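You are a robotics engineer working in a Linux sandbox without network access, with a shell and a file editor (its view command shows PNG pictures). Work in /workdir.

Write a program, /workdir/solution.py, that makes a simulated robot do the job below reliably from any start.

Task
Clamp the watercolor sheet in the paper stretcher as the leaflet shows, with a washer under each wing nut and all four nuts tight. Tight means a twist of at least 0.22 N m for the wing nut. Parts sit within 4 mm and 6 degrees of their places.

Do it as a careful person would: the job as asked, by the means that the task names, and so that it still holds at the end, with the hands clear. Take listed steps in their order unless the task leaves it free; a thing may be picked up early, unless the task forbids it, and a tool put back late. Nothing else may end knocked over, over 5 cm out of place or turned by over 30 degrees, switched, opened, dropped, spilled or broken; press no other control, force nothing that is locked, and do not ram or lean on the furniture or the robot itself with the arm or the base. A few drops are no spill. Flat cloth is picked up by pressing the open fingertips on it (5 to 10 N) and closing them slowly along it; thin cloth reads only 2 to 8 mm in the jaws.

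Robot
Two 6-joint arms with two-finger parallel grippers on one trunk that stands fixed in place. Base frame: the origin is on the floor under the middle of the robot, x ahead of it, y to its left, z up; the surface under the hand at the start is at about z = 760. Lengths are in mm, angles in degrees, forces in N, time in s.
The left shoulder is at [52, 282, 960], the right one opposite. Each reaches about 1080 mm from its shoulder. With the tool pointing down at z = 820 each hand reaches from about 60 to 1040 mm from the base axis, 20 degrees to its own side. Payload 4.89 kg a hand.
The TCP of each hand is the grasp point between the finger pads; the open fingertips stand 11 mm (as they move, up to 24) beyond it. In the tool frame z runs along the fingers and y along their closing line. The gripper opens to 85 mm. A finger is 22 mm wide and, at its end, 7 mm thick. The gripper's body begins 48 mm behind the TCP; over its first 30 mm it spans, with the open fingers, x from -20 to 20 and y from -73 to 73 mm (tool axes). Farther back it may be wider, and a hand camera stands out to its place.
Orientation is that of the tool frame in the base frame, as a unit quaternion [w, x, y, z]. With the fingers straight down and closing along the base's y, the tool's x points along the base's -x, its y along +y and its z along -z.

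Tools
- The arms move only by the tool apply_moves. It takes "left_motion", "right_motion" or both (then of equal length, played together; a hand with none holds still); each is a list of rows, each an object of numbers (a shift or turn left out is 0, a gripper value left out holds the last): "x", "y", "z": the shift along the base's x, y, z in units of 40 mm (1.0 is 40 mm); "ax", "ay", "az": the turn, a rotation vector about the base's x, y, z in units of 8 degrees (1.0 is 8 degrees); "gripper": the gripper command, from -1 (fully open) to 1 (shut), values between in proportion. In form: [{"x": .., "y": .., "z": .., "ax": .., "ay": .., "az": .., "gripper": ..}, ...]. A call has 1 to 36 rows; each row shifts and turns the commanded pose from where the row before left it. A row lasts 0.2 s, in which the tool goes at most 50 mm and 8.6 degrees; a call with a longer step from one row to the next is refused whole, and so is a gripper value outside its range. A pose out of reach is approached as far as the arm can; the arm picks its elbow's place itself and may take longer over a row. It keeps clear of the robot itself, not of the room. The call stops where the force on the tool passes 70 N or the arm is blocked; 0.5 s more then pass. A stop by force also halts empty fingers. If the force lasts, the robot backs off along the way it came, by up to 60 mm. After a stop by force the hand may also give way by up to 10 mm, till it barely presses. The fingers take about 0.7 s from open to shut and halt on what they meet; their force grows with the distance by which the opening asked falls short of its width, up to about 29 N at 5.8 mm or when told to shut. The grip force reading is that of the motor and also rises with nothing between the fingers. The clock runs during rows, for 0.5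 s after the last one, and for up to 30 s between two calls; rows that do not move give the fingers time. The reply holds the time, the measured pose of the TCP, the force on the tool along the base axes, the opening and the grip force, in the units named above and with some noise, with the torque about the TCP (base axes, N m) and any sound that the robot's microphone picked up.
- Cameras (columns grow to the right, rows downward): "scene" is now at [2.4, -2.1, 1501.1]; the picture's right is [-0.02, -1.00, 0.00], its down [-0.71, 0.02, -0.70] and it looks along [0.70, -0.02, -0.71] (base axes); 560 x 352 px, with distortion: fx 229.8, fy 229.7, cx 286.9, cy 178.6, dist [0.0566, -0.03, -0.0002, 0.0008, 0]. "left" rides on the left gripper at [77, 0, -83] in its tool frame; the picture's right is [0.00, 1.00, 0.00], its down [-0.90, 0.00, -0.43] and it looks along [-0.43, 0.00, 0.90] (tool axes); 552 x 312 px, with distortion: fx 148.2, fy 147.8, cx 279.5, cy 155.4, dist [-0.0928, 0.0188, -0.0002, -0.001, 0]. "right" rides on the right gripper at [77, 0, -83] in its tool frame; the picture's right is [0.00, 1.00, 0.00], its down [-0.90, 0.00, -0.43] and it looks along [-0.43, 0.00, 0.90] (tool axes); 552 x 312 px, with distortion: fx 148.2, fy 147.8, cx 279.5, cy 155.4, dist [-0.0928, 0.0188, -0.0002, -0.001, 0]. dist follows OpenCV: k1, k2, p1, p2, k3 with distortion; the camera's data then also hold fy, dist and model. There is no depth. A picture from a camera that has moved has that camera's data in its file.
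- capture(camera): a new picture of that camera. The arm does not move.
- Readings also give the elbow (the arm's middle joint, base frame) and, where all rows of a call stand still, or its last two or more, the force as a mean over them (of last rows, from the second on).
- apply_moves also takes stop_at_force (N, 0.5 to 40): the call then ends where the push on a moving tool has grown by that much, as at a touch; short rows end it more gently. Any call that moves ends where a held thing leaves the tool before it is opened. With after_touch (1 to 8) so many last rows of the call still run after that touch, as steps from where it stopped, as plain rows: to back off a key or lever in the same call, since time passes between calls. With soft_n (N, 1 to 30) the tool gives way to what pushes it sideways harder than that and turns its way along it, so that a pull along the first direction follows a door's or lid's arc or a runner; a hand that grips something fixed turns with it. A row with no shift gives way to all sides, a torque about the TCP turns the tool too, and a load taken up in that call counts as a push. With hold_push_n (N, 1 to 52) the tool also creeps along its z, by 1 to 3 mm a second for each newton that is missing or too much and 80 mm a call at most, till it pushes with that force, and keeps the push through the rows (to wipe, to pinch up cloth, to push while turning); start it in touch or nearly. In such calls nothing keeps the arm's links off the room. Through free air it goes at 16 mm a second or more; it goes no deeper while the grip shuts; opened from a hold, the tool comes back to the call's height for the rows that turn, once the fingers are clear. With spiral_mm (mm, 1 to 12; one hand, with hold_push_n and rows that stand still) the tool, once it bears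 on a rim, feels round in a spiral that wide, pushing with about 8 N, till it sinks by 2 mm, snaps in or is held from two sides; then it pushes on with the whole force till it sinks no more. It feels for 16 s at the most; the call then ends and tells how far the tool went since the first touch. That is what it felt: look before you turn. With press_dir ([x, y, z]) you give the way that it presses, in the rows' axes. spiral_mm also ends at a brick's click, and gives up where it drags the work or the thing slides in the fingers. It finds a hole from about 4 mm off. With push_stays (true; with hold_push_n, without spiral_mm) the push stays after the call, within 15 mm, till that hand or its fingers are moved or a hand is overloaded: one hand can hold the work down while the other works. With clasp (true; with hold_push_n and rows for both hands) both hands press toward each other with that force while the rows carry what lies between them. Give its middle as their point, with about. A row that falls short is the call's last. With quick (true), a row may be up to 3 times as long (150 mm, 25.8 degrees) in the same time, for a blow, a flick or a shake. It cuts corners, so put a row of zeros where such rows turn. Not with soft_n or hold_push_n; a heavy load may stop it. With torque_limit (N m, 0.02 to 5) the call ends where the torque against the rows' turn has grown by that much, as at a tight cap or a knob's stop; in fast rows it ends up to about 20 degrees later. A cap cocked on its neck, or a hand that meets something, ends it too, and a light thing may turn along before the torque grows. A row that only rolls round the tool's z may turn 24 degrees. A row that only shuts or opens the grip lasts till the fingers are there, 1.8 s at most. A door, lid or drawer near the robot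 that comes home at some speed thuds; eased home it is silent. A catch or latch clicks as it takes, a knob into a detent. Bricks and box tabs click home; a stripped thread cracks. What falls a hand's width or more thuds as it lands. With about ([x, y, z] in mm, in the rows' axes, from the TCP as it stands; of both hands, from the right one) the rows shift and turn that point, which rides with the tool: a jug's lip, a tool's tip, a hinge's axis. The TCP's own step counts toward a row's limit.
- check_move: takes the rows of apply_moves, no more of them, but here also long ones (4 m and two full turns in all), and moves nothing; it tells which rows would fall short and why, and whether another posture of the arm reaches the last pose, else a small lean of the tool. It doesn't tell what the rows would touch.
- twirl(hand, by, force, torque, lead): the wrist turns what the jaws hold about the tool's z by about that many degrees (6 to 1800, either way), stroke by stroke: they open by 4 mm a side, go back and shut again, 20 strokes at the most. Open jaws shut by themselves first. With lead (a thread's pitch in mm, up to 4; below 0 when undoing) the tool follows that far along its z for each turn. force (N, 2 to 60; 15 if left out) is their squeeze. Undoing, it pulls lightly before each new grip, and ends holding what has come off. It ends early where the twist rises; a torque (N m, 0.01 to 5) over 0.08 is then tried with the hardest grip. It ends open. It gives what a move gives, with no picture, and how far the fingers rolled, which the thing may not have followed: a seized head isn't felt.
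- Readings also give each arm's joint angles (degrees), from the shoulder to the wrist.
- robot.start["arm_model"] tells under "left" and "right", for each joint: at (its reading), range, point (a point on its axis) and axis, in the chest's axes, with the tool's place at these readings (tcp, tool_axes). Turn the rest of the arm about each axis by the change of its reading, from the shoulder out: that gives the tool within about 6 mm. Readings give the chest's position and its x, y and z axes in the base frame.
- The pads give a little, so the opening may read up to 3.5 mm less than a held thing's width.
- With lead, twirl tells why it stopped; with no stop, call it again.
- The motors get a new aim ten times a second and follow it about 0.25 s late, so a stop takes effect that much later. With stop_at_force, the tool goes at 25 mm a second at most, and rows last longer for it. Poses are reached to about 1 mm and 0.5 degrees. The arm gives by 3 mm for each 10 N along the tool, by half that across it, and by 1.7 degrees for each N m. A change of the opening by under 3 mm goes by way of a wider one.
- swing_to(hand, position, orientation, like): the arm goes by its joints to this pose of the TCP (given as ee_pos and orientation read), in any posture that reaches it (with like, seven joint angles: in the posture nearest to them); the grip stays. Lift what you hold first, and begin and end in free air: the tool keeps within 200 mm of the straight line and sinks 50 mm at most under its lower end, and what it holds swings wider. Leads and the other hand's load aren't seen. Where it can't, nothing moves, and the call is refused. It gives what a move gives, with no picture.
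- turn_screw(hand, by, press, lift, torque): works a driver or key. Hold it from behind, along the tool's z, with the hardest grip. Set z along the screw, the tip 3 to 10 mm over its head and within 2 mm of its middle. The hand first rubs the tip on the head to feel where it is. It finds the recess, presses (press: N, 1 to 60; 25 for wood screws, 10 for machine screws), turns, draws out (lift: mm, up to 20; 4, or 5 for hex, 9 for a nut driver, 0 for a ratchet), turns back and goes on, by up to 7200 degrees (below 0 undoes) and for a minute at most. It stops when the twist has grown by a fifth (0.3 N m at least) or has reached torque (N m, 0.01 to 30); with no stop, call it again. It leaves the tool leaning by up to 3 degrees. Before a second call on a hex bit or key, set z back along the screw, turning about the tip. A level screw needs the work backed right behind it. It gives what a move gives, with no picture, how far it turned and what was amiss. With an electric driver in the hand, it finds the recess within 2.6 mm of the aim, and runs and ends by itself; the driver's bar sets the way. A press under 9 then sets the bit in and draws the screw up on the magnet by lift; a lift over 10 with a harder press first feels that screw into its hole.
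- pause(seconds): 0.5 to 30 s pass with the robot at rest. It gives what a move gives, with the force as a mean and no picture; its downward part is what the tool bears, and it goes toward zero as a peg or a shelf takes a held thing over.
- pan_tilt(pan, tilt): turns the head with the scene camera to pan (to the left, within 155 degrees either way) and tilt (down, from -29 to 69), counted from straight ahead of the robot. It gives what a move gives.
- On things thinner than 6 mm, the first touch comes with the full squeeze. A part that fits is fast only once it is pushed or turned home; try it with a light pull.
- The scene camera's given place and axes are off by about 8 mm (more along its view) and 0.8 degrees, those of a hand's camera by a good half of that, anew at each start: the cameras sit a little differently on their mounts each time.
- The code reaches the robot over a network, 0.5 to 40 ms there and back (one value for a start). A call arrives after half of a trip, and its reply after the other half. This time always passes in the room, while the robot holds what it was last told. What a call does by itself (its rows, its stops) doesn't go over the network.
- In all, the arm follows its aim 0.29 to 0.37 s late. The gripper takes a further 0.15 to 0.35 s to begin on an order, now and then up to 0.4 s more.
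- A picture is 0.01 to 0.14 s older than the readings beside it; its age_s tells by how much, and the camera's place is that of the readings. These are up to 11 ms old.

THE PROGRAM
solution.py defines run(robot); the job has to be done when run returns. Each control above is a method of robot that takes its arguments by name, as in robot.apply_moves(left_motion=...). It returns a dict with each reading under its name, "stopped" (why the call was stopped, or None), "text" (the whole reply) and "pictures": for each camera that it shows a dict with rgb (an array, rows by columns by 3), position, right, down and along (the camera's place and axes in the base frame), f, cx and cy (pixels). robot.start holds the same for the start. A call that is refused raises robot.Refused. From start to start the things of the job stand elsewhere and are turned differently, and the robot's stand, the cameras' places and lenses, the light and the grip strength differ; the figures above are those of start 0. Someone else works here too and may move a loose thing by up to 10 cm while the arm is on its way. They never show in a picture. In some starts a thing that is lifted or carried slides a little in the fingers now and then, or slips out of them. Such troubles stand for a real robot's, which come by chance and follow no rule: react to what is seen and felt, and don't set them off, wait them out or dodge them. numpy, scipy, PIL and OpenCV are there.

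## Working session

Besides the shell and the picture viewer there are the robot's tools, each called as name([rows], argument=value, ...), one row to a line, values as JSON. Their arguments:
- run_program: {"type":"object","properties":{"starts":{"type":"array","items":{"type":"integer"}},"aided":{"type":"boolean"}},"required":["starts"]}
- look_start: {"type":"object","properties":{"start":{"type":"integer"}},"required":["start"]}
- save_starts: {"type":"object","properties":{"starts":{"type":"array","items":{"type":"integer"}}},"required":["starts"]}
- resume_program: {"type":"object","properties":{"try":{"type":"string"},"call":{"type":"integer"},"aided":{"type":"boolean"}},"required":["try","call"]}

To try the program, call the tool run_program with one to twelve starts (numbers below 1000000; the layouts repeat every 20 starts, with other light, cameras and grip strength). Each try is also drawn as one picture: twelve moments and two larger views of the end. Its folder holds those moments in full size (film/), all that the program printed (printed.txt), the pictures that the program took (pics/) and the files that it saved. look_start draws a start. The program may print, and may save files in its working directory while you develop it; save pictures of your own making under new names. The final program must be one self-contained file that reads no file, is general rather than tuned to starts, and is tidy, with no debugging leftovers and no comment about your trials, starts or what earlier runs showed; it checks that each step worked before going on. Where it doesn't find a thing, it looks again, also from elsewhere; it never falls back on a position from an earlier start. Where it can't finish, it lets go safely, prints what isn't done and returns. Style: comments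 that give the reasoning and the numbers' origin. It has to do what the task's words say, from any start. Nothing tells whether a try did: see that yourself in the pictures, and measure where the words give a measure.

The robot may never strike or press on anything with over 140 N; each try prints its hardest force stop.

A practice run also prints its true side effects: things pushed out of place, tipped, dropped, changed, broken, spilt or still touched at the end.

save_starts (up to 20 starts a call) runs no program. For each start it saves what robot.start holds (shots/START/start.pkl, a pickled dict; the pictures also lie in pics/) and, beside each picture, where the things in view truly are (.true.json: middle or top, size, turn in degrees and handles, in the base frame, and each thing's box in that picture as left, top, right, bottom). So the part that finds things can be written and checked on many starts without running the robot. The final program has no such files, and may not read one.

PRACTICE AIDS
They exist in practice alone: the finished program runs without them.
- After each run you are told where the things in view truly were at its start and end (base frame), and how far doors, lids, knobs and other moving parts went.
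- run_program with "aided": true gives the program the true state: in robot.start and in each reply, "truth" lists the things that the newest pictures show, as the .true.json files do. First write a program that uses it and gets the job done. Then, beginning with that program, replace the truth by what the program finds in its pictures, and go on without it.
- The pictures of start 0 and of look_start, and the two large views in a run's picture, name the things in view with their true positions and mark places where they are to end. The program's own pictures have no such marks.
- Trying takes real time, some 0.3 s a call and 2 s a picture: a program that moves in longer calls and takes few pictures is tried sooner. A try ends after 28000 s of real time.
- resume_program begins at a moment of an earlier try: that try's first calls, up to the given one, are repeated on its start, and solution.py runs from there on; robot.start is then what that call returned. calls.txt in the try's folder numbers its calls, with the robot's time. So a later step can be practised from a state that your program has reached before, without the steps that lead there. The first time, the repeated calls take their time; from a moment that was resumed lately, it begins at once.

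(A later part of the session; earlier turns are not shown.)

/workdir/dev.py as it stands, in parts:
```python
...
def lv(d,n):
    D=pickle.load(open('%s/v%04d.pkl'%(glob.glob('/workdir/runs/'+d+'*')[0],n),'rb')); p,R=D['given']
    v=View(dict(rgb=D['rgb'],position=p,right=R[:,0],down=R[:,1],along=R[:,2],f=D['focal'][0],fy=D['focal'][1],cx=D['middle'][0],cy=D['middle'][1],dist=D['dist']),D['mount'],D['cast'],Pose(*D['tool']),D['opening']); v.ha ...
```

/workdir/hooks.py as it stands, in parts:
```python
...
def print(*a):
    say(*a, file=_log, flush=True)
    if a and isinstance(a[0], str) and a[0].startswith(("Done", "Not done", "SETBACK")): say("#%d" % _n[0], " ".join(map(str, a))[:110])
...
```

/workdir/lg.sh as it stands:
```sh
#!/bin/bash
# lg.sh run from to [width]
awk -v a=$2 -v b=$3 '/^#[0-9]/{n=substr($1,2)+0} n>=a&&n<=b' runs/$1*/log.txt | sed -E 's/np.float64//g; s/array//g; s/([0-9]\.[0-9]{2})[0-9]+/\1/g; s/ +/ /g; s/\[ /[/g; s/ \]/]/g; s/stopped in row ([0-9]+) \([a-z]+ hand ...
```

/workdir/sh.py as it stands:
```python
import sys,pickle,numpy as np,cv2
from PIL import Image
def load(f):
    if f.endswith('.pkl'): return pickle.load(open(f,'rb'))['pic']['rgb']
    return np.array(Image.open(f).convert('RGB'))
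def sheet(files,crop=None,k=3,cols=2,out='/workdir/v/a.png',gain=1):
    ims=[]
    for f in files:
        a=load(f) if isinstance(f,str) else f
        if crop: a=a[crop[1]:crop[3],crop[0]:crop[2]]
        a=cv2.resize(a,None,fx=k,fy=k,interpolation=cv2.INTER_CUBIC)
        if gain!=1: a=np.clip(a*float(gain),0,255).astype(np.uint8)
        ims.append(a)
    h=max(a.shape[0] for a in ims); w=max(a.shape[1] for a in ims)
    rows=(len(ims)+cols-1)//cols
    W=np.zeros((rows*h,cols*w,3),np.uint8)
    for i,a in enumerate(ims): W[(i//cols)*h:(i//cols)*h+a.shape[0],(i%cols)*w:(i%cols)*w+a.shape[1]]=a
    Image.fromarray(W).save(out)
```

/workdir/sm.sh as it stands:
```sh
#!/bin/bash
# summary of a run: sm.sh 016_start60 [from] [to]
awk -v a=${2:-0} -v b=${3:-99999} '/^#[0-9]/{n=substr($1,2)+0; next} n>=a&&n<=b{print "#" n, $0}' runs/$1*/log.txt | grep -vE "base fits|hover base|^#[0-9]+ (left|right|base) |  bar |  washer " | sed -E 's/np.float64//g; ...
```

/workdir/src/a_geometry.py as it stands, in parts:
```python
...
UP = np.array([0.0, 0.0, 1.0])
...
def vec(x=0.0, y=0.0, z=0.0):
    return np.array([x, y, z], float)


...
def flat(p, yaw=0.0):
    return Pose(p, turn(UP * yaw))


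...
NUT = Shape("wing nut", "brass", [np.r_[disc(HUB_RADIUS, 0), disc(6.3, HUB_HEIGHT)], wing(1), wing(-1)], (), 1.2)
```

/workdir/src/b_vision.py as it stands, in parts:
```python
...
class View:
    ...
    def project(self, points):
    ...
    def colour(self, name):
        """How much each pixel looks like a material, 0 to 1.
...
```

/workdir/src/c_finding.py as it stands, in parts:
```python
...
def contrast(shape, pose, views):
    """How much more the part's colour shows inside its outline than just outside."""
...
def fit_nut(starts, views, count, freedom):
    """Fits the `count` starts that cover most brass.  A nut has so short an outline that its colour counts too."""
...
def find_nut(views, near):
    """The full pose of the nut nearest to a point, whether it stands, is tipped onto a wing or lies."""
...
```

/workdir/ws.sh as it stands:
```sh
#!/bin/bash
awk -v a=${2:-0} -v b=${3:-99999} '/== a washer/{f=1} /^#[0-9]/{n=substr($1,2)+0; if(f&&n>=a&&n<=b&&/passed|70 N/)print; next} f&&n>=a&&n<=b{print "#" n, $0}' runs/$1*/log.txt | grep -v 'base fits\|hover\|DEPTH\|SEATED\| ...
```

run_program(starts=[274,261,262,263,264,265,266,267,268])

```text
start 274: the program ran to its end; ended at 1475 s after 905 calls; force stops 0; side effects: none; picture: runs/029_start274/film.png
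truly, at the start (base frame, mm): paper stretcher middle [750.0, 79.0, 784.0], turned -90.0 degrees; watercolor sheet middle [764.0, 400.0, 785.0], turned -92.0 degrees; short lap bar middle [598.0, -62.0, 771.0], turned 90.0 degrees; long lap bar middle [758.0, -185.0, 783.0], turned -90.0 degrees; short lap bar middle [681.0, -409.0, 767.0], turned -5.0 degrees; long lap bar middle [815.0, -185.0, 783.0], turned -90.0 degrees; nylon washer middle [646.0, 493.0, 777.0], turned -92.0 degrees; nylon washer middle [644.0, 433.0, 777.0], turned -92.0 degrees; nylon washer middle [642.0, 373.0, 777.0], turned -92.0 degrees; nylon washer middle [641.0, 313.0, 777.0], turned -92.0 degrees; wing nut middle [681.0, -231.0, 778.0], turned 135.0 degrees; wing nut middle [677.0, -324.0, 778.0], turned 123.0 degrees; wing nut middle [627.0, -367.0, 767.0], turned 6.0 degrees; wing nut middle [764.0, -319.0, 778.0], turned 7.0 degrees; paper rest board middle [728.0, 401.0, 772.0], turned -92.0 degrees; stretcher leaflet middle [972.0, 100.0, 895.0], turned -90.0 degrees
truly, at the end (base frame, mm): paper stretcher middle [744.0, 78.0, 784.0], turned -90.0 degrees; watercolor sheet middle [744.0, 78.0, 781.0], turned -90.0 degrees; short lap bar middle [745.0, 171.0, 788.0], turned 0.0 degrees; long lap bar middle [806.0, 79.0, 788.0], turned -90.0 degrees; short lap bar middle [744.0, -14.0, 788.0], turned 0.0 degrees; long lap bar middle [683.0, 79.0, 788.0], turned -90.0 degrees; nylon washer middle [683.0, -14.0, 798.0], turned -91.0 degrees; nylon washer middle [805.0, 170.0, 798.0], turned -96.0 degrees; nylon washer middle [806.0, -14.0, 798.0], turned 69.0 degrees; nylon washer middle [684.0, 170.0, 798.0], turned -95.0 degrees; wing nut middle [805.0, 170.0, 810.0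], turned 63.0 degrees; wing nut middle [806.0, -14.0, 810.0], turned -128.0 degrees; wing nut middle [684.0, -14.0, 810.0], turned -90.0 degrees; wing nut middle [683.0, 170.0, 810.0], turned 73.0 degrees; stretcher bar board middle [728.0, -200.0, 768.0], turned -90.0 degrees; paper rest board middle [728.0, 401.0, 772.0], turned -92.0 degrees
truly, parts that move: watercolour set lid turns from 0 (shut) to 184 (open) degrees: -0 at the start, -0 to -0 on the way, -0 at the end
#80 SETBACK forced drop of short bar at 0.96 [736.8 161.7 868. ]
#83 SETBACK slipped
#291 SETBACK forced drop of washer at 0.33 [696.5 247.8 867. ]
#294 SETBACK slipped
#362 SETBACK forced drop of washer at 0.16 [672.3 388.9 868.8]
#365 SETBACK slipped
#667 SETBACK forced drop of wing nut at 0.79 [794.  152.4 866.9]
#670 SETBACK slipped
#904 Done: the sheet is clamped and all four wing nuts are tight.

start 261: the program ran to its end; ended at 1380 s after 923 calls; force stops 0; side effects: stretcher washer1 on the floor; picture: runs/029_start261/film.png
truly, at the start (base frame, mm): paper stretcher middle [755.0, 50.0, 784.0], turned -90.0 degrees; watercolor sheet middle [766.0, 354.0, 785.0], turned -93.0 degrees; short lap bar middle [611.0, -127.0, 777.0], turned -88.0 degrees; long lap bar middle [752.0, -219.0, 783.0], turned -93.0 degrees; short lap bar middle [691.0, -176.0, 783.0], turned -93.0 degrees; long lap bar middle [809.0, -222.0, 783.0], turned -93.0 degrees; nylon washer middle [649.0, 450.0, 777.0], turned -93.0 degrees; nylon washer middle [647.0, 390.0, 777.0], turned -93.0 degrees; nylon washer middle [644.0, 330.0, 777.0], turned -93.0 degrees; nylon washer middle [641.0, 270.0, 777.0], turned -93.0 degrees; wing nut middle [629.0, -230.0, 778.0],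 turned -168.0 degrees; wing nut middle [608.0, -430.0, 770.0], turned 136.0 degrees; wing nut middle [659.0, -414.0, 770.0], turned -33.0 degrees; wing nut middle [736.0, -368.0, 778.0], turned 97.0 degrees; paper rest board middle [730.0, 356.0, 772.0], turned -93.0 degrees; stretcher bar board middle [722.0, -233.0, 768.0], turned -93.0 degrees
truly, at the end (base frame, mm): paper stretcher middle [756.0, 47.0, 784.0], turned -90.0 degrees; watercolor sheet middle [757.0, 48.0, 781.0], turned -90.0 degrees; short lap bar middle [756.0, -45.0, 788.0], turned 0.0 degrees; long lap bar middle [818.0, 48.0, 788.0], turned -90.0 degrees; short lap bar middle [755.0, 140.0, 788.0], turned 180.0 degrees; long lap bar middle [694.0, 46.0, 788.0], turned -90.0 degrees; nylon washer middle [817.0, -45.0, 798.0], turned -93.0 degrees; nylon washer middle [695.0, 139.0, 798.0], turned -92.0 degrees; nylon washer middle [817.0, 139.0, 798.0], turned 37.0 degrees; wing nut middle [629.0, -230.0, 778.0], turned -168.0 degrees; wing nut middle [608.0, -430.0, 770.0], turned 136.0 degrees; wing nut middle [659.0, -414.0, 770.0], turned -33.0 degrees; wing nut middle [736.0, -368.0, 778.0], turned 97.0 degrees; stretcher bar board middle [722.0, -233.0, 768.0], turned -93.0 degrees; paper rest board middle [730.0, 356.0, 772.0], turned -93.0 degrees; empty half pan middle [945.0, -435.0, 767.0], turned -108.0 degrees
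truly, parts that move: watercolour set lid turns from 0 (shut) to 184 (open) degrees: -0 at the start, -0 to -0 on the way, -0 at the end
#188 SETBACK forced drop of long bar at 0.77 [799.4 -13.8 866.6]
#191 SETBACK slipped
#307 SETBACK forced drop of washer at 0.0 [647.  389.5 867.6]
#310 SETBACK slipped
#454 SETBACK forced drop of washer at 0.73 [767.  173.7 865.6]
#457 SETBACK slipped
#502 SETBACK the fingers do not get down beside the washer
#567 SETBACK the fingers do not get down beside the washer
#920 Not done: a washer and what follows (no loose washer was found).

start 262: the program ran to its end; ended at 1444 s after 871 calls; force stops 0; side effects: none; picture: runs/029_start262/film.png
truly, at the start (base frame, mm): paper stretcher middle [698.0, 114.0, 784.0], turned -91.0 degrees; watercolor sheet middle [714.0, 400.0, 785.0], turned -90.0 degrees; short lap bar middle [565.0, -192.0, 780.0], turned 75.0 degrees; long lap bar middle [708.0, -185.0, 783.0], turned -90.0 degrees; short lap bar middle [645.0, -145.0, 783.0], turned -90.0 degrees; long lap bar middle [780.0, -305.0, 778.0], turned -88.0 degrees; nylon washer middle [593.0, 490.0, 777.0], turned -90.0 degrees; nylon washer middle [593.0, 430.0, 777.0], turned -90.0 degrees; nylon washer middle [593.0, 370.0, 777.0], turned -90.0 degrees; nylon washer middle [593.0, 310.0, 777.0], turned -90.0 degrees; wing nut middle [660.0, -279.0, 778.0], turned -173.0 degrees; wing nut middle [556.0, -385.0, 770.0], turned 23.0 degrees; wing nut middle [594.0, -31.0, 770.0], turned -180.0 degrees; wing nut middle [570.0, -351.0, 770.0], turned 177.0 degrees; stretcher bar board middle [678.0, -200.0, 768.0], turned -90.0 degrees; paper rest board middle [678.0, 400.0, 772.0], turned -90.0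 degrees
truly, at the end (base frame, mm): paper stretcher middle [697.0, 110.0, 784.0], turned -92.0 degrees; watercolor sheet middle [698.0, 110.0, 781.0], turned -91.0 degrees; short lap bar middle [699.0, 203.0, 788.0], turned -2.0 degrees; long lap bar middle [635.0, 111.0, 788.0], turned -92.0 degrees; short lap bar middle [694.0, 17.0, 788.0], turned 179.0 degrees; long lap bar middle [759.0, 108.0, 788.0], turned -92.0 degrees; nylon washer middle [633.0, 19.0, 798.0], turned -89.0 degrees; nylon washer middle [761.0, 199.0, 798.0], turned -90.0 degrees; nylon washer middle [756.0, 16.0, 798.0], turned -91.0 degrees; nylon washer middle [638.0, 203.0, 798.0], turned 132.0 degrees; wing nut middle [634.0, 19.0, 810.0], turned -83.0 degrees; wing nut middle [756.0, 16.0, 810.0], turned 59.0 degrees; wing nut middle [761.0, 200.0, 810.0], turned -112.0 degrees; wing nut middle [639.0, 203.0, 810.0], turned -107.0 degrees; stretcher bar board middle [678.0, -200.0, 768.0], turned -90.0 degrees; paper rest board middle [678.0, 401.0, 772.0], turned -90.0 degrees
truly, parts that move: watercolour set lid turns from 0 (shut) to 184 (open) degrees: -0 at the start, -0 to -0 on the way, -0 at the end
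#174 SETBACK forced drop of long bar at 0.1 [ 780.2 -267.4  868.2]
#177 SETBACK slipped
#249 SETBACK forced drop of washer at 0.34 [609.8 274.  868.2]
#252 SETBACK slipped
#295 SETBACK the washer did not lie flat
#375 SETBACK forced drop of washer at 0.87 [735.9  62.8 867.8]
#378 SETBACK slipped
#774 SETBACK forced drop of wing nut at 0.0 [ 661.1 -279.7  828.8]
#777 SETBACK slipped
#870 Done: the sheet is clamped and all four wing nuts are tight.

start 263: the program ran to its end; ended at 1490 s after 914 calls; force stops 0; side effects: none; picture: runs/029_start263/film.png
truly, at the start (base frame, mm): paper stretcher middle [688.0, 48.0, 784.0], turned -91.0 degrees; watercolor sheet middle [722.0, 331.0, 785.0], turned -91.0 degrees; short lap bar middle [604.0, -172.0, 783.0], turned -104.0 degrees; long lap bar middle [708.0, -235.0, 783.0], turned -90.0 degrees; short lap bar middle [688.0, -424.0, 767.0], turned -177.0 degrees; long lap bar middle [765.0, -235.0, 783.0], turned -90.0 degrees; nylon washer middle [603.0, 424.0, 777.0], turned -91.0 degrees; nylon washer middle [602.0, 364.0, 777.0], turned -91.0 degrees; nylon washer middle [600.0, 304.0, 777.0], turned -91.0 degrees; nylon washer middle [598.0, 244.0, 777.0], turned -91.0 degrees; wing nut middle [740.0, -386.0, 778.0], turned -9.0 degrees; wing nut middle [531.0, -217.0, 770.0], turned -71.0 degrees; wing nut middle [553.0, -448.0, 770.0], turned 16.0 degrees; wing nut middle [601.0, -339.0, 778.0], turned 45.0 degrees; stretcher bar board middle [678.0, -250.0, 768.0], turned -90.0 degrees; paper rest board middle [685.0, 332.0, 772.0], turned -91.0 degrees
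truly, at the end (base frame, mm): paper stretcher middle [690.0, 47.0, 784.0], turned -92.0 degrees; watercolor sheet middle [690.0, 48.0, 781.0], turned -92.0 degrees; short lap bar middle [694.0, 139.0, 788.0], turned -2.0 degrees; long lap bar middle [629.0, 50.0, 788.0], turned -92.0 degrees; short lap bar middle [686.0, -44.0, 788.0], turned 178.0 degrees; long lap bar middle [752.0, 45.0, 788.0], turned -92.0 degrees; nylon washer middle [626.0, -42.0, 798.0], turned -86.0 degrees; nylon washer middle [755.0, 137.0, 798.0], turned -89.0 degrees; nylon washer middle [748.0, -47.0, 798.0], turned -92.0 degrees; nylon washer middle [632.0, 142.0, 798.0], turned 156.0 degrees; wing nut middle [748.0, -47.0, 810.0], turned 55.0 degrees; wing nut middle [626.0, -43.0, 810.0], turned 90.0 degrees; wing nut middle [754.0, 137.0, 810.0], turned 97.0 degrees; wing nut middle [632.0, 141.0, 810.0], turned 74.0 degrees; stretcher bar board middle [678.0, -250.0, 768.0], turned -90.0 degrees; empty half pan middle [895.0, -435.0, 767.0], turned -108.0 degrees
truly, parts that move: watercolour set lid turns from 0 (shut) to 184 (open) degrees: -0 at the start, -0 to -0 on the way, -0 at the end
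#64 SETBACK the short bar has slipped out of the fingers
#89 SETBACK forced drop of short bar at 0.39 [633.8 -60.4 867.8]
#92 SETBACK slipped
#125 SETBACK the short bar has rolled over
#253 SETBACK the right hand was stopped: stopped in row 1 (right hand): the held thing left the tool; the commanded
#276 SETBACK the long bar has slipped out of the fingers
#365 SETBACK forced drop of washer at 0.04 [600.  240.3 869. ]
#368 SETBACK slipped
#506 SETBACK forced drop of washer at 0.82 [623.3  42.9 868.5]
#509 SETBACK slipped
#570 SETBACK forced drop of wing nut at 0.83 [625.8  58.8 867.6]
#573 SETBACK slipped
#913 Done: the sheet is clamped and all four wing nuts are tight.

start 264: the program ran to its end; ended at 1703 s after 1118 calls; force stops 0; side effects: none; picture: runs/029_start264/film.png
truly, at the start (base frame, mm): paper stretcher middle [638.0, 49.0, 784.0], turned -91.0 degrees; watercolor sheet middle [666.0, 332.0, 785.0], turned -87.0 degrees; short lap bar middle [500.0, -283.0, 773.0], turned -83.0 degrees; long lap bar middle [658.0, -235.0, 783.0], turned -90.0 degrees; short lap bar middle [595.0, -195.0, 783.0], turned -90.0 degrees; long lap bar middle [731.0, -330.0, 780.0], turned -78.0 degrees; nylon washer middle [541.0, 416.0, 777.0], turned -87.0 degrees; nylon washer middle [544.0, 356.0, 777.0], turned -87.0 degrees; nylon washer middle [547.0, 296.0, 777.0], turned -87.0 degrees; nylon washer middle [550.0, 236.0, 777.0], turned -87.0 degrees; wing nut middle [579.0, -363.0, 778.0], turned 140.0 degrees; wing nut middle [485.0, -170.0, 770.0], turned -93.0 degrees; wing nut middle [626.0, -453.0, 770.0], turned -83.0 degrees; wing nut middle [530.0, -400.0, 770.0], turned 171.0 degrees; paper rest board middle [630.0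, 330.0, 772.0], turned -87.0 degrees; stretcher bar board middle [628.0, -250.0, 768.0], turned -90.0 degrees
truly, at the end (base frame, mm): paper stretcher middle [638.0, 48.0, 784.0], turned -94.0 degrees; watercolor sheet middle [639.0, 49.0, 781.0], turned -93.0 degrees; short lap bar middle [633.0, -44.0, 788.0], turned -4.0 degrees; long lap bar middle [700.0, 44.0, 788.0], turned -94.0 degrees; short lap bar middle [645.0, 141.0, 788.0], turned 177.0 degrees; long lap bar middle [578.0, 53.0, 789.0], turned -94.0 degrees; nylon washer middle [705.0, 136.0, 798.0], turned -90.0 degrees; nylon washer middle [693.0, -47.0, 798.0], turned 110.0 degrees; nylon washer middle [571.0, -40.0, 799.0], turned -71.0 degrees; wing nut middle [705.0, 136.0, 810.0], turned -81.0 degrees; wing nut middle [583.0, 144.0, 810.0], turned -107.0 degrees; wing nut middle [693.0, -47.0, 810.0], turned 52.0 degrees; wing nut middle [530.0, -400.0, 770.0], turned 171.0 degrees; stretcher bar board middle [628.0, -250.0, 768.0], turned -90.0 degrees; empty half pan middle [845.0, -435.0, 767.0], turned -108.0 degrees; paper rest board middle [630.0, 331.0, 772.0], turned -87.0 degrees
truly, parts that move: watercolour set lid turns from 0 (shut) to 184 (open) degrees: -0 at the start, -0 to -0 on the way, -0 at the end
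#64 SETBACK forced drop of short bar at 0.36 [ 547.1 -132.1  868.4]
#67 SETBACK slipped
#290 SETBACK forced drop of washer at 0.89 [682.7  -3.9 868.3]
#293 SETBACK slipped
#333 SETBACK the fingers do not get down beside the washer
#612 SETBACK forced drop of washer at 0.0 [546.7 297.3 823.5]
#615 SETBACK slipped
#1115 Not done: a wing nut and what follows (no loose wing nut was found).

start 265: the program ran to its end; ended at 1554 s after 1002 calls; force stops 0; side effects: none; picture: runs/029_start265/film.png
truly, at the start (base frame, mm): paper stretcher middle [699.0, 87.0, 784.0], turned -91.0 degrees; watercolor sheet middle [715.0, 394.0, 785.0], turned -92.0 degrees; short lap bar middle [549.0, -112.0, 772.0], turned -93.0 degrees; long lap bar middle [708.0, -185.0, 783.0], turned -90.0 degrees; short lap bar middle [652.0, -241.0, 781.0], turned -75.0 degrees; long lap bar middle [765.0, -185.0, 783.0], turned -90.0 degrees; nylon washer middle [596.0, 488.0, 777.0], turned -92.0 degrees; nylon washer middle [594.0, 428.0, 777.0], turned -92.0 degrees; nylon washer middle [593.0, 368.0, 777.0], turned -92.0 degrees; nylon washer middle [591.0, 308.0, 777.0], turned -92.0 degrees; wing nut middle [692.0, -391.0, 770.0], turned 149.0 degrees; wing nut middle [572.0, 49.0, 770.0], turned -64.0 degrees; wing nut middle [578.0, -387.0, 770.0], turned 9.0 degrees; wing nut middle [742.0, -336.0, 778.0], turned 32.0 degrees; stretcher bar board middle [678.0, -200.0, 768.0], turned -90.0 degrees; paper rest board middle [679.0, 395.0, 772.0], turned -92.0 degrees
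truly, at the end (base frame, mm): paper stretcher middle [703.0, 93.0, 784.0], turned -91.0 degrees; watercolor sheet middle [701.0, 93.0, 781.0], turned -91.0 degrees; short lap bar middle [701.0, 0.0, 788.0], turned 179.0 degrees; long lap bar middle [764.0, 91.0, 788.0], turned -91.0 degrees; short lap bar middle [705.0, 186.0, 788.0], turned -1.0 degrees; long lap bar middle [641.0, 94.0, 788.0], turned -91.0 degrees; nylon washer middle [766.0, 183.0, 798.0], turned -8.0 degrees; nylon washer middle [761.0, 0.0, 798.0], turned -93.0 degrees; nylon washer middle [644.0, 186.0, 798.0], turned -99.0 degrees; nylon washer middle [639.0, 2.0, 798.0], turned -126.0 degrees; wing nut middle [765.0, 184.0, 810.0], turned -122.0 degrees; wing nut middle [762.0, 0.0, 810.0], turned 54.0 degrees; wing nut middle [640.0, 2.0, 810.0], turned 92.0 degrees; wing nut middle [643.0, 186.0, 810.0], turned 76.0 degrees; stretcher bar board middle [678.0, -200.0, 768.0], turned -90.0 degrees; paper rest board middle [679.0, 397.0, 772.0], turned -92.0 degrees
truly, parts that move: watercolour set lid turns from 0 (shut) to 184 (open) degrees: -0 at the start, -0 to -0 on the way, -0 at the end
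#91 SETBACK forced drop of short bar at 0.48 [681.4 -41.8 869.1]
#94 SETBACK slipped
#292 SETBACK forced drop of washer at 0.5 [615.4 274.2 868.9]
#295 SETBACK slipped
#403 SETBACK forced drop of washer at 0.51 [681.7 334.4 868.2]
#406 SETBACK slipped
#645 SETBACK forced drop of wing nut at 0.81 [719.3   2.  868. ]
#648 SETBACK slipped
#760 SETBACK the wing nut has been moved
#1001 Done: the sheet is clamped and all four wing nuts are tight.

start 266: the program ran to its end; ended at 1503 s after 931 calls; force stops 0; side effects: none; picture: runs/029_start266/film.png
truly, at the start (base frame, mm): paper stretcher middle [687.0, 59.0, 784.0], turned -78.0 degrees; watercolor sheet middle [764.0, 350.0, 785.0], turned -90.0 degrees; short lap bar middle [638.0, -195.0, 783.0], turned -90.0 degrees; long lap bar middle [758.0, -235.0, 783.0], turned -90.0 degrees; short lap bar middle [695.0, -195.0, 783.0], turned -90.0 degrees; long lap bar middle [815.0, -235.0, 783.0], turned -90.0 degrees; nylon washer middle [643.0, 440.0, 777.0], turned -90.0 degrees; nylon washer middle [643.0, 380.0, 777.0], turned -90.0 degrees; nylon washer middle [643.0, 320.0, 777.0], turned -90.0 degrees; nylon washer middle [643.0, 260.0, 777.0], turned -90.0 degrees; wing nut middle [592.0, -179.0, 770.0], turned -155.0 degrees; wing nut middle [608.0, -412.0, 770.0], turned -5.0 degrees; wing nut middle [626.0, -457.0, 770.0], turned 149.0 degrees; wing nut middle [724.0, -490.0, 770.0], turned -40.0 degrees; stretcher bar board middle [728.0, -250.0, 768.0], turned -90.0 degrees; paper rest board middle [728.0, 350.0, 772.0], turned -90.0 degrees
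truly, at the end (base frame, mm): paper stretcher middle [684.0, 64.0, 784.0], turned -80.0 degrees; watercolor sheet middle [684.0, 66.0, 781.0], turned -80.0 degrees; short lap bar middle [668.0, 156.0, 788.0], turned 10.0 degrees; long lap bar middle [624.0, 54.0, 788.0], turned -80.0 degrees; short lap bar middle [701.0, -26.0, 788.0], turned -170.0 degrees; long lap bar middle [745.0, 76.0, 788.0], turned -80.0 degrees; nylon washer middle [760.0, -16.0, 798.0], turned -91.0 degrees; nylon washer middle [727.0, 166.0, 798.0], turned 77.0 degrees; nylon washer middle [608.0, 145.0, 798.0], turned -94.0 degrees; nylon washer middle [641.0, -37.0, 798.0], turned -92.0 degrees; wing nut middle [640.0, -37.0, 810.0], turned -92.0 degrees; wing nut middle [607.0, 144.0, 810.0], turned 77.0 degrees; wing nut middle [727.0, 166.0, 810.0], turned -80.0 degrees; wing nut middle [760.0, -15.0, 810.0], turned 57.0 degrees; stretcher bar board middle [728.0, -250.0, 768.0], turned -90.0 degrees; paper rest board middle [727.0, 353.0, 772.0], turned -91.0 degrees
truly, parts that move: watercolour set lid turns from 0 (shut) to 184 (open) degrees: -0 at the start, -0 to -0 on the way, -0 at the end
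#168 SETBACK forced drop of long bar at 0.0 [ 815.9 -233.   828.8]
#171 SETBACK slipped
#272 SETBACK forced drop of washer at 0.0 [642.2 381.8 824. ]
#275 SETBACK slipped
#406 SETBACK forced drop of washer at 0.62 [693.9 247.5 867.3]
#409 SETBACK slipped
#797 SETBACK forced drop of wing nut at 0.38 [ 612.7 -124.2  867.8]
#800 SETBACK slipped
#930 Done: the sheet is clamped and all four wing nuts are tight.

start 267: the program ran to its end; ended at 1703 s after 1012 calls; force stops 0; side effects: none; picture: runs/029_start267/film.png
truly, at the start (base frame, mm): paper stretcher middle [605.0, -100.0, 784.0], turned -90.0 degrees; watercolor sheet middle [623.0, 195.0, 785.0], turned -91.0 degrees; short lap bar middle [487.0, -274.0, 778.0], turned -88.0 degrees; long lap bar middle [608.0, -385.0, 783.0], turned -90.0 degrees; short lap bar middle [545.0, -345.0, 783.0], turned -90.0 degrees; long lap bar middle [665.0, -385.0, 783.0], turned -90.0 degrees; nylon washer middle [503.0, 287.0, 777.0], turned -91.0 degrees; nylon washer middle [502.0, 227.0, 777.0], turned -91.0 degrees; nylon washer middle [501.0, 167.0, 777.0], turned -91.0 degrees; nylon washer middle [500.0, 107.0, 777.0], turned -91.0 degrees; wing nut middle [533.0, -447.0, 778.0], turned 14.0 degrees; wing nut middle [488.0, -649.0, 770.0], turned 26.0 degrees; wing nut middle [598.0, -535.0, 778.0], turned 171.0 degrees; wing nut middle [461.0, -575.0, 770.0], turned -23.0 degrees; stretcher bar board middle [578.0, -400.0, 768.0], turned -90.0 degrees; paper rest board middle [586.0, 195.0, 772.0], turned -91.0 degrees
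truly, at the end (base frame, mm): paper stretcher middle [604.0, -104.0, 784.0], turned -89.0 degrees; watercolor sheet middle [603.0, -102.0, 781.0], turned -89.0 degrees; short lap bar middle [605.0, -195.0, 788.0], turned 1.0 degrees; long lap bar middle [543.0, -104.0, 788.0], turned -89.0 degrees; short lap bar middle [603.0, -12.0, 788.0], turned -179.0 degrees; long lap bar middle [665.0, -103.0, 788.0], turned -89.0 degrees; nylon washer middle [544.0, -196.0, 798.0], turned -89.0 degrees; nylon washer middle [663.0, -10.0, 798.0], turned -14.0 degrees; nylon washer middle [666.0, -194.0, 798.0], turned 105.0 degrees; nylon washer middle [541.0, -13.0, 798.0], turned -100.0 degrees; wing nut middle [663.0, -10.0, 810.0], turned 92.0 degrees; wing nut middle [666.0, -194.0, 810.0], turned 39.0 degrees; wing nut middle [541.0, -13.0, 810.0], turned -112.0 degrees; wing nut middle [544.0, -197.0, 810.0], turned 79.0 degrees; stretcher bar board middle [578.0, -400.0, 768.0], turned -90.0 degrees; empty half pan middle [795.0, -585.0, 767.0], turned -108.0 degrees
truly, parts that move: watercolour set lid turns from 0 (shut) to 184 (open) degrees: -0 at the start, -0 to -0 on the way, -0 at the end
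#193 SETBACK forced drop of long bar at 0.8 [ 663.5 -155.6  867.1]
#196 SETBACK slipped
#299 SETBACK forced drop of washer at 0.93 [ 657.9 -168.7  867.9]
#302 SETBACK slipped
#371 SETBACK forced drop of washer at 0.94 [655.2   7.6 868.9]
#374 SETBACK slipped
#475 SETBACK the wing nut has been moved
#607 SETBACK forced drop of wing nut at 0.12 [ 508.7 -594.3  868. ]
#610 SETBACK slipped
#636 SETBACK the fingers do not get down beside the wing nut
#664 SETBACK the fingers do not get down beside the wing nut
#689 SETBACK the fingers do not get down beside the wing nut
#714 SETBACK the fingers do not get down beside the wing nut
#739 SETBACK the fingers do not get down beside the wing nut
#1011 Done: the sheet is clamped and all four wing nuts are tight.

start 268: the program ran to its end; ended at 1464 s after 886 calls; force stops 0; side effects: none; picture: runs/029_start268/film.png
truly, at the start (base frame, mm): paper stretcher middle [675.0, -33.0, 784.0], turned -86.0 degrees; watercolor sheet middle [714.0, 250.0, 785.0], turned -90.0 degrees; short lap bar middle [627.0, -312.0, 783.0], turned 53.0 degrees; long lap bar middle [708.0, -335.0, 783.0], turned -90.0 degrees; short lap bar middle [605.0, -558.0, 767.0], turned -53.0 degrees; long lap bar middle [765.0, -335.0, 783.0], turned -90.0 degrees; nylon washer middle [593.0, 340.0, 777.0], turned -90.0 degrees; nylon washer middle [593.0, 280.0, 777.0], turned -90.0 degrees; nylon washer middle [593.0, 220.0, 777.0], turned -90.0 degrees; nylon washer middle [593.0, 160.0, 777.0], turned -90.0 degrees; wing nut middle [769.0, -463.0, 778.0], turned -6.0 degrees; wing nut middle [691.0, -488.0, 778.0], turned -106.0 degrees; wing nut middle [603.0, -441.0, 778.0], turned -96.0 degrees; wing nut middle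 [668.0, -192.0, 770.0], turned 15.0 degrees; paper rest board middle [678.0, 250.0, 772.0], turned -90.0 degrees; stretcher bar board middle [678.0, -350.0, 768.0], turned -90.0 degrees
truly, at the end (base frame, mm): paper stretcher middle [670.0, -30.0, 784.0], turned -87.0 degrees; watercolor sheet middle [669.0, -28.0, 781.0], turned -87.0 degrees; short lap bar middle [674.0, -121.0, 788.0], turned 3.0 degrees; long lap bar middle [608.0, -33.0, 788.0], turned -87.0 degrees; short lap bar middle [664.0, 62.0, 788.0], turned 3.0 degrees; long lap bar middle [730.0, -26.0, 788.0], turned -87.0 degrees; nylon washer middle [614.0, -126.0, 798.0], turned -91.0 degrees; nylon washer middle [725.0, 65.0, 798.0], turned 27.0 degrees; nylon washer middle [735.0, -118.0, 798.0], turned 22.0 degrees; nylon washer middle [604.0, 58.0, 798.0], turned -88.0 degrees; wing nut middle [604.0, 58.0, 810.0], turned -112.0 degrees; wing nut middle [725.0, 65.0, 810.0], turned -86.0 degrees; wing nut middle [736.0, -118.0, 810.0], turned -136.0 degrees; wing nut middle [614.0, -125.0, 810.0], turned 80.0 degrees; stretcher bar board middle [678.0, -350.0, 768.0], turned -90.0 degrees; paper rest board middle [678.0, 250.0, 772.0], turned -90.0 degrees
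truly, parts that move: watercolour set lid turns from 0 (shut) to 184 (open) degrees: -0 at the start, -0 to -0 on the way, -0 at the end
#130 SETBACK forced drop of long bar at 0.77 [ 634.7 -102.9  867.2]
#133 SETBACK slipped
#276 SETBACK forced drop of washer at 0.9 [725.3 -88.  866.3]
#279 SETBACK slipped
#352 SETBACK forced drop of washer at 0.98 [727.5  65.2 869.4]
#355 SETBACK slipped
#406 SETBACK the washer did not lie flat
#528 SETBACK forced drop of wing nut at 1.0 [604.1  54.4 866.7]
#531 SETBACK slipped
#885 Done: the sheet is clamped and all four wing nuts are tight.
```

```bash
cd /workdir; ./sm.sh 029_start264 280 1120 170 | grep -v "base fits\|hover\|  changes\|TWIST\|fore" | cut -c1-150 | head -130
```

```text
#280 locate washer [544.11 356.01 775.] -> (([544.39, 356.57, 775.]), 0.0, 0.0)
#284 take washer [0.97 0.35 -0.22] 0.64
#290 SETBACK forced drop of washer at 0.89 [682.7 -3.9 868.3]
#293 SETBACK slipped
#297 CHECK washer 0.05 [-4.36 3.61 0.] False
#304 changes [(([545., 354., 766.]), 0.07, 1), (([623., -27., 798.]), 0.03, 0), (([573., -37., 766.]), 0.02, 0), (([602., -165., 766.]), 0.02, 0), (([
#314 stray 0.09 [624.91 -20.57 797.3] 0.17 [624.91 -26.67 791.75] 85
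#314 locate washer [622.91 -26.57 798.] -> (([624.93, -29.16, 791.55]), 126.3, 85.3)
#317 take washer [0.01 0.22 -0.06] 0.51
#320 BLOCKED [0.12 0.17 7.79]
#324 take washer [-0.26 0.25 -0.05] 0.39
#327 BLOCKED [-0.01 0.77 7.69]
#333 SETBACK the fingers do not get down beside the washer
#337 CHECK washer 0.06 [-0.14 2.81 0.] False
#344 changes [(([545., 356., 766.]), 0.07, 1), (([632., -21., 766.]), 0.05, 1), (([648., -172., 782.]), 0.04, 0), (([576., 93., 798.]), 0.04, 0), (([7
#356 stray 0.0 [663.11 -183.37 771.9] 0.1 [655.11 -182.77 782.9] 90
#356 locate washer [648.41 -172.07 782.] -> None
#366 stray -0.04 [568.41 106.03 762.5] 0.0 [560.41 108.73 785.5] 58
#366 locate washer [576.41 93.43 798.] -> None
#375 stray -0.01 [689.21 65.03 763.2] 0.05 [688.51 76.43 770.95] 81
#375 locate washer [703.91 60.43 798.] -> None
#386 stray -0.02 [726.21 49.43 795.9] 0.07 [731.01 30.83 782.] 48
#386 locate washer [712.91 33.43 782.] -> None
#398 stray 0.45 [632.93 -16.56 783.3] 0.46 [632.93 -16.46 782.19] 7
#398 locate washer [624.93 -29.16 791.55] -> (([632.93, -16.56, 780.8]), 0.0, 0.0)
#402 take washer [0. 0. 0.] 0.0
#406 BLOCKED [0.07 -0.04 15.34]
#410 take washer [-0.56 3.38 0.08] 0.55
#420 DEPTH washer 0.3 off [-0.27 0.39]
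#421 SPIRAL 12.2 [-1.72 1.08]
#423 SEATED -0.2 [-0.8 -0.2 1.7]
#427 CHECK washer 0.69 [-0.7 -0.96 0.] True
#427 == a washer
#434 == a washer
#439 locate washer [541.12 415.91 775.] -> (([541.41, 416.12, 775.]), 0.0, 0.0)
#445 take washer [0.95 -0.03 -0.17] 0.56
#455 DEPTH washer 5.7 off [0.07 -0.44]
#457 SEATED 1.4 [-1.6 0.5 5.4]
#461 CHECK washer 0.87 [0.79 -1.22 0.] True
#461 == a washer
#467 == a washer
#473 changes [(([698., -34., 798.]), 0.07, 0), (([539., 416., 766.]), 0.07, 0), (([549., 234., 766.]), 0.07, 0), (([545., 354., 766.]), 0.06, 0), (([7
#483 stray 0.61 [700.61 -45.37 797.3] 0.62 [700.61 -45.37 797.3] 5
#483 locate washer [697.91 -34.07 798.] -> (([700.61, -45.37, 794.8]), 0.0, 0.0)
#495 stray 0.04 [540.21 415.93 770.5] 0.07 [540.91 414.63 774.49] 25
#495 locate washer [538.91 415.93 766.] -> None
#507 stray 0.07 [551.41 235.73 771.2] 0.08 [550.11 235.13 773.79] 20
#507 locate washer [549.41 234.43 766.] -> None
#519 stray 0.05 [546.21 355.13 771.9] 0.08 [546.31 353.73 769.55] 55
#519 locate washer [544.91 354.43 766.] -> None
#532 stray 0.01 [713.81 -47.57 776.8] 0.16 [706.51 -46.87 789.4] 95
#532 locate washer [720.41 -35.57 766.] -> (([704.17, -46.02, 789.18]), -20.0, 85.0)
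#544 stray 0.47 [705.11 139.93 795.9] 0.47 [705.11 139.93 795.2] 5
#544 locate washer [720.41 139.93 782.] -> (([705.11, 139.93, 793.4]), 0.0, 0.0)
#556 stray 0.02 [724.01 101.13 798.7] 0.05 [723.31 97.73 807.15] 55
#556 locate washer [711.41 84.43 766.] -> None
#568 stray 0.03 [593.91 -41.07 783.3] 0.05 [566.61 -37.07 769.55] 71
#568 locate washer [577.91 -43.07 766.] -> None
#580 stray 0.05 [549.21 233.43 763.9] 0.09 [549.91 234.83 767.] 54
#580 locate washer [565.91 219.43 798.] -> None
#592 stray 0.44 [699.91 -45.07 797.3] 0.45 [699.91 -45.07 795.9] 5
#592 locate washer [709.91 -55.07 766.] -> (([699.91, -45.07, 794.8]), 0.0, 0.0)
#603 locate washer [545.62 290.13 768.] -> (([547.16, 296.66, 775.]), 0.0, 0.0)
#607 take washer [1.19 -0.14 -0.16] 0.47
#612 SETBACK forced drop of washer at 0.0 [546.7 297.3 823.5]
#615 SETBACK slipped
#621 CHECK washer 0.0 [0. 0. 0.] False
#628 changes [(([495., 302., 766.]), 0.07, 0), (([549., 293., 766.]), 0.06, 1), (([506., 281., 798.]), 0.04, 0), (([506., 321., 798.]), 0.03, 0), (([7
#639 stray 0.61 [490.71 303.23 762.5] 0.61 [490.71 303.23 762.5] 0
#639 locate washer [495.41 301.93 766.] -> (([490.71, 303.23, 760.]), 0.0, 0.0)
#645 take washer [2.55 0.66 0.1] 0.62
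#656 DEPTH washer 1.2 off [-0.29 0.34]
#657 SPIRAL 11.9 [-4.8 0.99]
#659 SEATED -0.1 [-0.2 0.3 2.8]
#663 CHECK washer 1.0 [0.51 0.44 0.] True
#663 == a wing nut
#672 nut (([486.15, -170.31, 759.82]), 0.64, 2.05)
#672 locate wing nut [488.04 -179.2 771.] -> (([485.9 , -170.61, 760.]), 87.1, 0.0)
#678 take wing nut [-0.31 -0.16 -0.28] 0.65
#691 DEPTH wing nut 1.2 off [-0.23 0.18]
#752 NUT [1.85 0.74 0.86]
#752 == a wing nut
#760 nut (([627.29, -454.68, 759.98]), 0.66, 2.77)
#760 locate wing nut [626.16 -447.32 771.] -> (([627.04, -454.13, 760.]), 97.0, 0.0)
#764 take wing nut [0.14 -0.78 0.18] 0.86
#781 DEPTH wing nut -2.3 off [0.28 -0.22]
#782 SPIRAL -1.1 [-1.96 0.63]
#846 NUT [1.07 1.08 3.16]
#846 == a wing nut
#854 nut None
#854 locate wing nut [540.04 -401.82 771.] -> None
#863 nut (([580.27, -364.42, 767.27]), 0.68, 1.68)
#863 locate wing nut [580.66 -366.07 771.] -> (([579.95, -364.18, 768.]), 139.9, 0.0)
#867 take wing nut [0.26 -0.16 -0.11] 0.85
#878 DEPTH wing nut -0.2 off [-0.08 -0.13]
#879 SPIRAL 0.7 [0.29 2.36]
#939 NUT [1.08 1.13 -0.44]
#939 == a wing nut
#947 nut None
#947 locate wing nut [720.41 -297.82 771.] -> None
#962 nut None
#962 locate wing nut [540.04 -400.16 771.] -> None
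#971 nut None
#971 locate wing nut [670.04 -102.51 771.] -> None
#980 nut None
#980 locate wing nut [661.91 -172.39 771.] -> None
#989 nut None
#989 locate wing nut [637.54 -73.53 771.] -> None
#1004 nut None
#1004 locate wing nut [471.79 47.5 771.] -> None
#1013 nut None
#1013 locate wing nut [429.54 122.25 771.] -> None
#1022 nut None
#1022 locate wing nut [427.91 78.38 771.] -> None
#1031 nut (([584.43, 142.03, 799.16]), 0.55, 4.99)
#1031 locate wing nut [583.91 128.75 771.] -> (([584.43, 142.03, 799.16]), 73.5, 5.0)
#1046 nut None
#1046 locate wing nut [540.04 -401.73 771.] -> None
#1055 nut None
#1055 locate wing nut [426.29 -338.36 771.] -> None
#1064 nut None
#1064 locate wing nut [445.79 -426.11 771.] -> None
#1073 nut None
#1073 locate wing nut [419.79 -104.64 771.] -> None
#1088 nut None
#1088 locate wing nut [431.16 78.62 771.] -> None
#1097 nut (([706.27, 134.75, 800.12]), 0.57, 3.42)
#1097 locate wing nut [722.04 140.37 771.] -> (([705.7 , 135.4 , 800.12]), 98.6, 0.0)
#1106 nut (([706.14, 135.96, 799.32]), 0.52, 1.65)
#1106 locate wing nut [723.66 114.37 771.] -> (([705.88, 135.91, 799.32]), 98.1, 0.0)
```

```bash
cd /workdir && ./sm.sh 029_start267 600 800 170 | grep -v "base fits\|hover\|TWIST\|fore" | cut -c1-150 | head -40;  ./lg.sh 029_start267 628 637 170; ./ws.sh 029_start261 300 620 150 | grep -v stray | head -50; grep -c blocked runs/029*/log.txt
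```

```text
#601 take wing nut [-0.38 0.35 -0.05] 0.69
#607 SETBACK forced drop of wing nut at 0.12 [508.7 -594.3 868.]
#610 SETBACK slipped
#619 nut on [1.06 2.46 -0.57] 0.02
#629 nut (([532.62, -582.4 , 759.61]), 0.68, 3.71)
#629 locate wing nut [508.82 -594.82 771.] -> (([532.74, -583.08, 760.]), -26.9, 0.0)
#633 take wing nut [0.19 -0.06 -0.19] 0.73
#636 SETBACK the fingers do not get down beside the wing nut
#646 nut on [1.41 2.69 -0.59] 0.02
#654 nut (([533.9 , -582.97, 758.91]), 0.64, 2.78)
#654 locate wing nut [532.74 -583.08 760.] -> (([533.19, -582.76, 760.]), 152.3, 0.0)
#658 take wing nut [0.05 -0.38 0.05] 0.67
#664 SETBACK the fingers do not get down beside the wing nut
#674 nut on [1.48 2.35 1.36] 0.04
#682 nut (([534.19, -583.21, 759.7]), 0.69, 3.70)
#682 locate wing nut [533.19 -582.76 760.] -> (([533.37, -582.87, 760.]), 152.3, 0.0)
#686 take wing nut [0.01 -0.42 -0.05] 0.69
#689 SETBACK the fingers do not get down beside the wing nut
#699 nut on [0.05 1.8 1.04] 0.03
#707 nut (([533.8 , -582.88, 759.59]), 0.7, 2.09)
#707 locate wing nut [533.37 -582.87 760.] -> (([533.2 , -582.78, 760.]), 152.5, 0.0)
#711 take wing nut [0.1 -0.27 -0.01] 0.68
#714 SETBACK the fingers do not get down beside the wing nut
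#724 nut on [0.61 0.84 2.6] 0.02
#732 nut (([534.22, -583.43, 759.02]), 0.67, 3.54)
#732 locate wing nut [533.2 -582.78 760.] -> (([533.23, -583.13, 760.]), 153.0, 0.0)
#736 take wing nut [0.2 -0.11 -0.05] 0.73
#739 SETBACK the fingers do not get down beside the wing nut
#749 nut on [1.25 2.02 -0.77] 0.03
#757 nut (([508.26, -594.08, 759.5]), 0.7, 2.32)
#757 locate wing nut [533.23 -583.13 760.] -> (([508.28, -593.63, 760.]), 25.0, 0.0)
#761 take wing nut [-0.33 -0.1 -0.07] 0.63
#773 DEPTH wing nut -0.0 off [0.4 0.23]
#774 SPIRAL 1.3 [0.54 -0.54]
#628 t1023 r n4 [565.5 -595.4 838.2] yaw 0.1 lean 0.4 F [0.1 0.2 0.] T [-0.04 -0.01 -0.01] w 19.9 
#629 look right
 nut (([532.62, -582.4 , 759.61]), 0.68, 3.71)
locate wing nut [508.82 -594.82 771.] -> (([532.74, -583.08, 760.]), -26.9, 0.0)
#630 t1027 r n1 [565.4 -595.1 867.9] yaw 0.1 lean 0.4 F [-0.7 -0.4 -1.2] T [-0.02 -0.02 -0.02] w 19.9 
#631 t1029 r n5 [532.9 -582.3 847.7] yaw -27.0 lean 0.2 F [0. -0.2 0.3] T [0.01 0.02 0.] w 18.1 
#632 t1030 r n1 [533.1 -583.4 826.] yaw -26.9 lean 0.3 F [0.1 -0.5 0.1] T [-0.02 -0.01 0.01] w 18.1 {saf6} 
#633 look right
take wing nut [0.19 -0.06 -0.19] 0.73
#634 t1032 r n3 [533.3 -583.4 810.4] yaw -26.9 lean 0.3 F [0. 0.1 0.7] T [-0.02 0.02 0.01] w 18.1 {saf6} 
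#635 t1033 r n4 [533.7 -583.4 803.1] yaw -26.8 lean 0.3 F [0.5 -0.1 0.8] T [-0.02 0.02 -0.02] w 18.1 {saf5} STOP4 touch
#636 t1034 r n1 [532.8 -583.6 803.2] yaw -26.8 lean 0.3 F [0.1 0. -0.6] T [0. 0.01 -0.04] w 18.1 
SETBACK the fingers do not get down beside the wing nut
#637 t1036 r n4 [532.8 -583.3 828.6] yaw -26.8 lean 0.3 F [0.2 -0.2 0.] T [-0.02 0. 0.02] w 18.1 
#307 SETBACK forced drop of washer at 0.0 [647 389 867]
#321 changes [[688., -40, 766], 0.079, 0, [649., 386, 766], 0.076, 1, [583., -34, 798], 0.037, 0, [ 644., -145, 766], 0.034, 0, [820., 103, 766], 0.02
#333 locate washer [687 -39 766. ] -> None
#346 locate washer [648 386 766. ] -> None
#359 locate washer [582 -33 798. ] -> None
#370 locate washer [ 644 -144 766. ] -> None
#377 locate washer [649 449 775. ] -> [648.97, 448, 775 ], 0.0, 0.0
#405 CHECK washer 0.81 [-0 -0 0. ] True
#405 == a washer
#411 == a washer
#417 changes [[646., 388, 766], 0.081, 0, [644., 326, 766], 0.079, 0, [652., 446, 782], 0.072, 0, [ 700., -146, 766], 0.041, 0, [854., -35, 766], 0.03
#428 locate washer [645 387 766. ] -> None
#440 locate washer [644 326 766. ] -> [641.06, 269, 775 ], 0.0, 0.0
#454 SETBACK forced drop of washer at 0.73 [767 173 865]
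#468 changes [[641., 268, 766], 0.075, 1, [770., 175, 766], 0.071, 0, [691., -56, 766], 0.061, 0, [856., 595, 798], 0.045, 0, [713., -55, 766], 0.039,
#479 locate washer [770 174 766. ] -> [769.57, 171, 767], 90.0, 49.7
#488 BLOCKED [-0 0 14]
#496 BLOCKED [ 0 0 15]
#502 SETBACK the fingers do not get down beside the washer
#514 changes [[767., 175, 766], 0.076, 1, [698., -37, 766], 0.076, 0, [640., 269, 766], 0.073, 1, [656., 253, 798], 0.036, 0, [745., 173, 798], 0.031,
#525 locate washer [698 -36 766. ] -> None
#537 locate washer [767 174 766. ] -> [769.27, 171, 767], 90.0, 49.7
#550 BLOCKED [ 0 -1 14]
#559 BLOCKED [-1 0 15]
#567 SETBACK the fingers do not get down beside the washer
#579 changes [[767., 181, 766], 0.091, 2, [649., 262, 766], 0.071, 1, [634., 278, 766], 0.035, 1, [854., 593, 798], 0.032, 0, [827., -86, 766], 0.026,
#590 locate washer [648 261 766. ] -> None
#601 locate washer [854 593 798. ] -> None
#614 locate washer [827 -86 766. ] -> None
runs/029_start261/log.txt:0
runs/029_start262/log.txt:0
runs/029_start263/log.txt:0
runs/029_start264/log.txt:0
runs/029_start265/log.txt:0
runs/029_start266/log.txt:0
runs/029_start267/log.txt:0
runs/029_start268/log.txt:0
runs/029_start274/log.txt:0
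```

```bash
cd /workdir && grep -n "look" runs/029_start264/log.txt | awk -F'[#: ]' '$3>846&&$3<856 || $3>950&&$3<963 {printf "%s ", $3}'; grep "^base" runs/029_start264/log.txt | cut -c1-700; cat > t52.py <<'EOF'
from dev import *
r='029_start264'
ns=[int(f[-8:-4]) for f in sorted(glob.glob('runs/%s/v*.pkl'%r))]
ims=[]
for end in (854,962):
    V=[lv(r,n) for n in ns if n<=end][-3:]
    true=flat((530,-400,760),171)
    for v in V:
        c=v.project(true.p+UP*8).astype(int); sl=np.s_[max(c[1]-45,0):c[1]+45,max(c[0]-45,0):c[0]+45]
        ims+=[cv2.resize(np.clip(v.rgb*1.4,0,255).astype('u1')[sl],(270,270),interpolation=cv2.INTER_CUBIC),cv2.resize(np.dstack([v.colour('brass')*255]*3).astype('u1')[sl],(270,270))]
    print(V[0].cast,find_nut(V,vec(540,-401,771)),fit_nut([true],V,1,(3,3,3,5,5,5)).quality,contrast(NUT,true,V))
sheet(ims,k=1,cols=6)
EOF
python3 t52.py
```

```text
848 851 854 952 954 956 959 962 base [639.17  44.32 760.  ] 88.8348694487092 {'sheet': [array([671., 342., 777.])], 'short bar': [array([ 501., -285.,  772.]), array([ 596., -196.,  782.])], 'long bar': [array([ 733., -331.,  779.]), array([ 665., -236.,  776.])], 'washer': [array([550., 236., 775.]), array([544., 356., 775.]), array([541., 416., 775.])], 'wing nut': [array([ 488., -179.,  771.]), array([ 626., -447.,  771.]), array([ 540., -402.,  771.]), array([ 581., -366.,  771.]), array([ 720., -298.,  771.])]}
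[0.05 0.23] None 0.6026676302844449 0.5494825839996338
[0.05 0.23] None 0.5959512445820024 0.530300498008728
```

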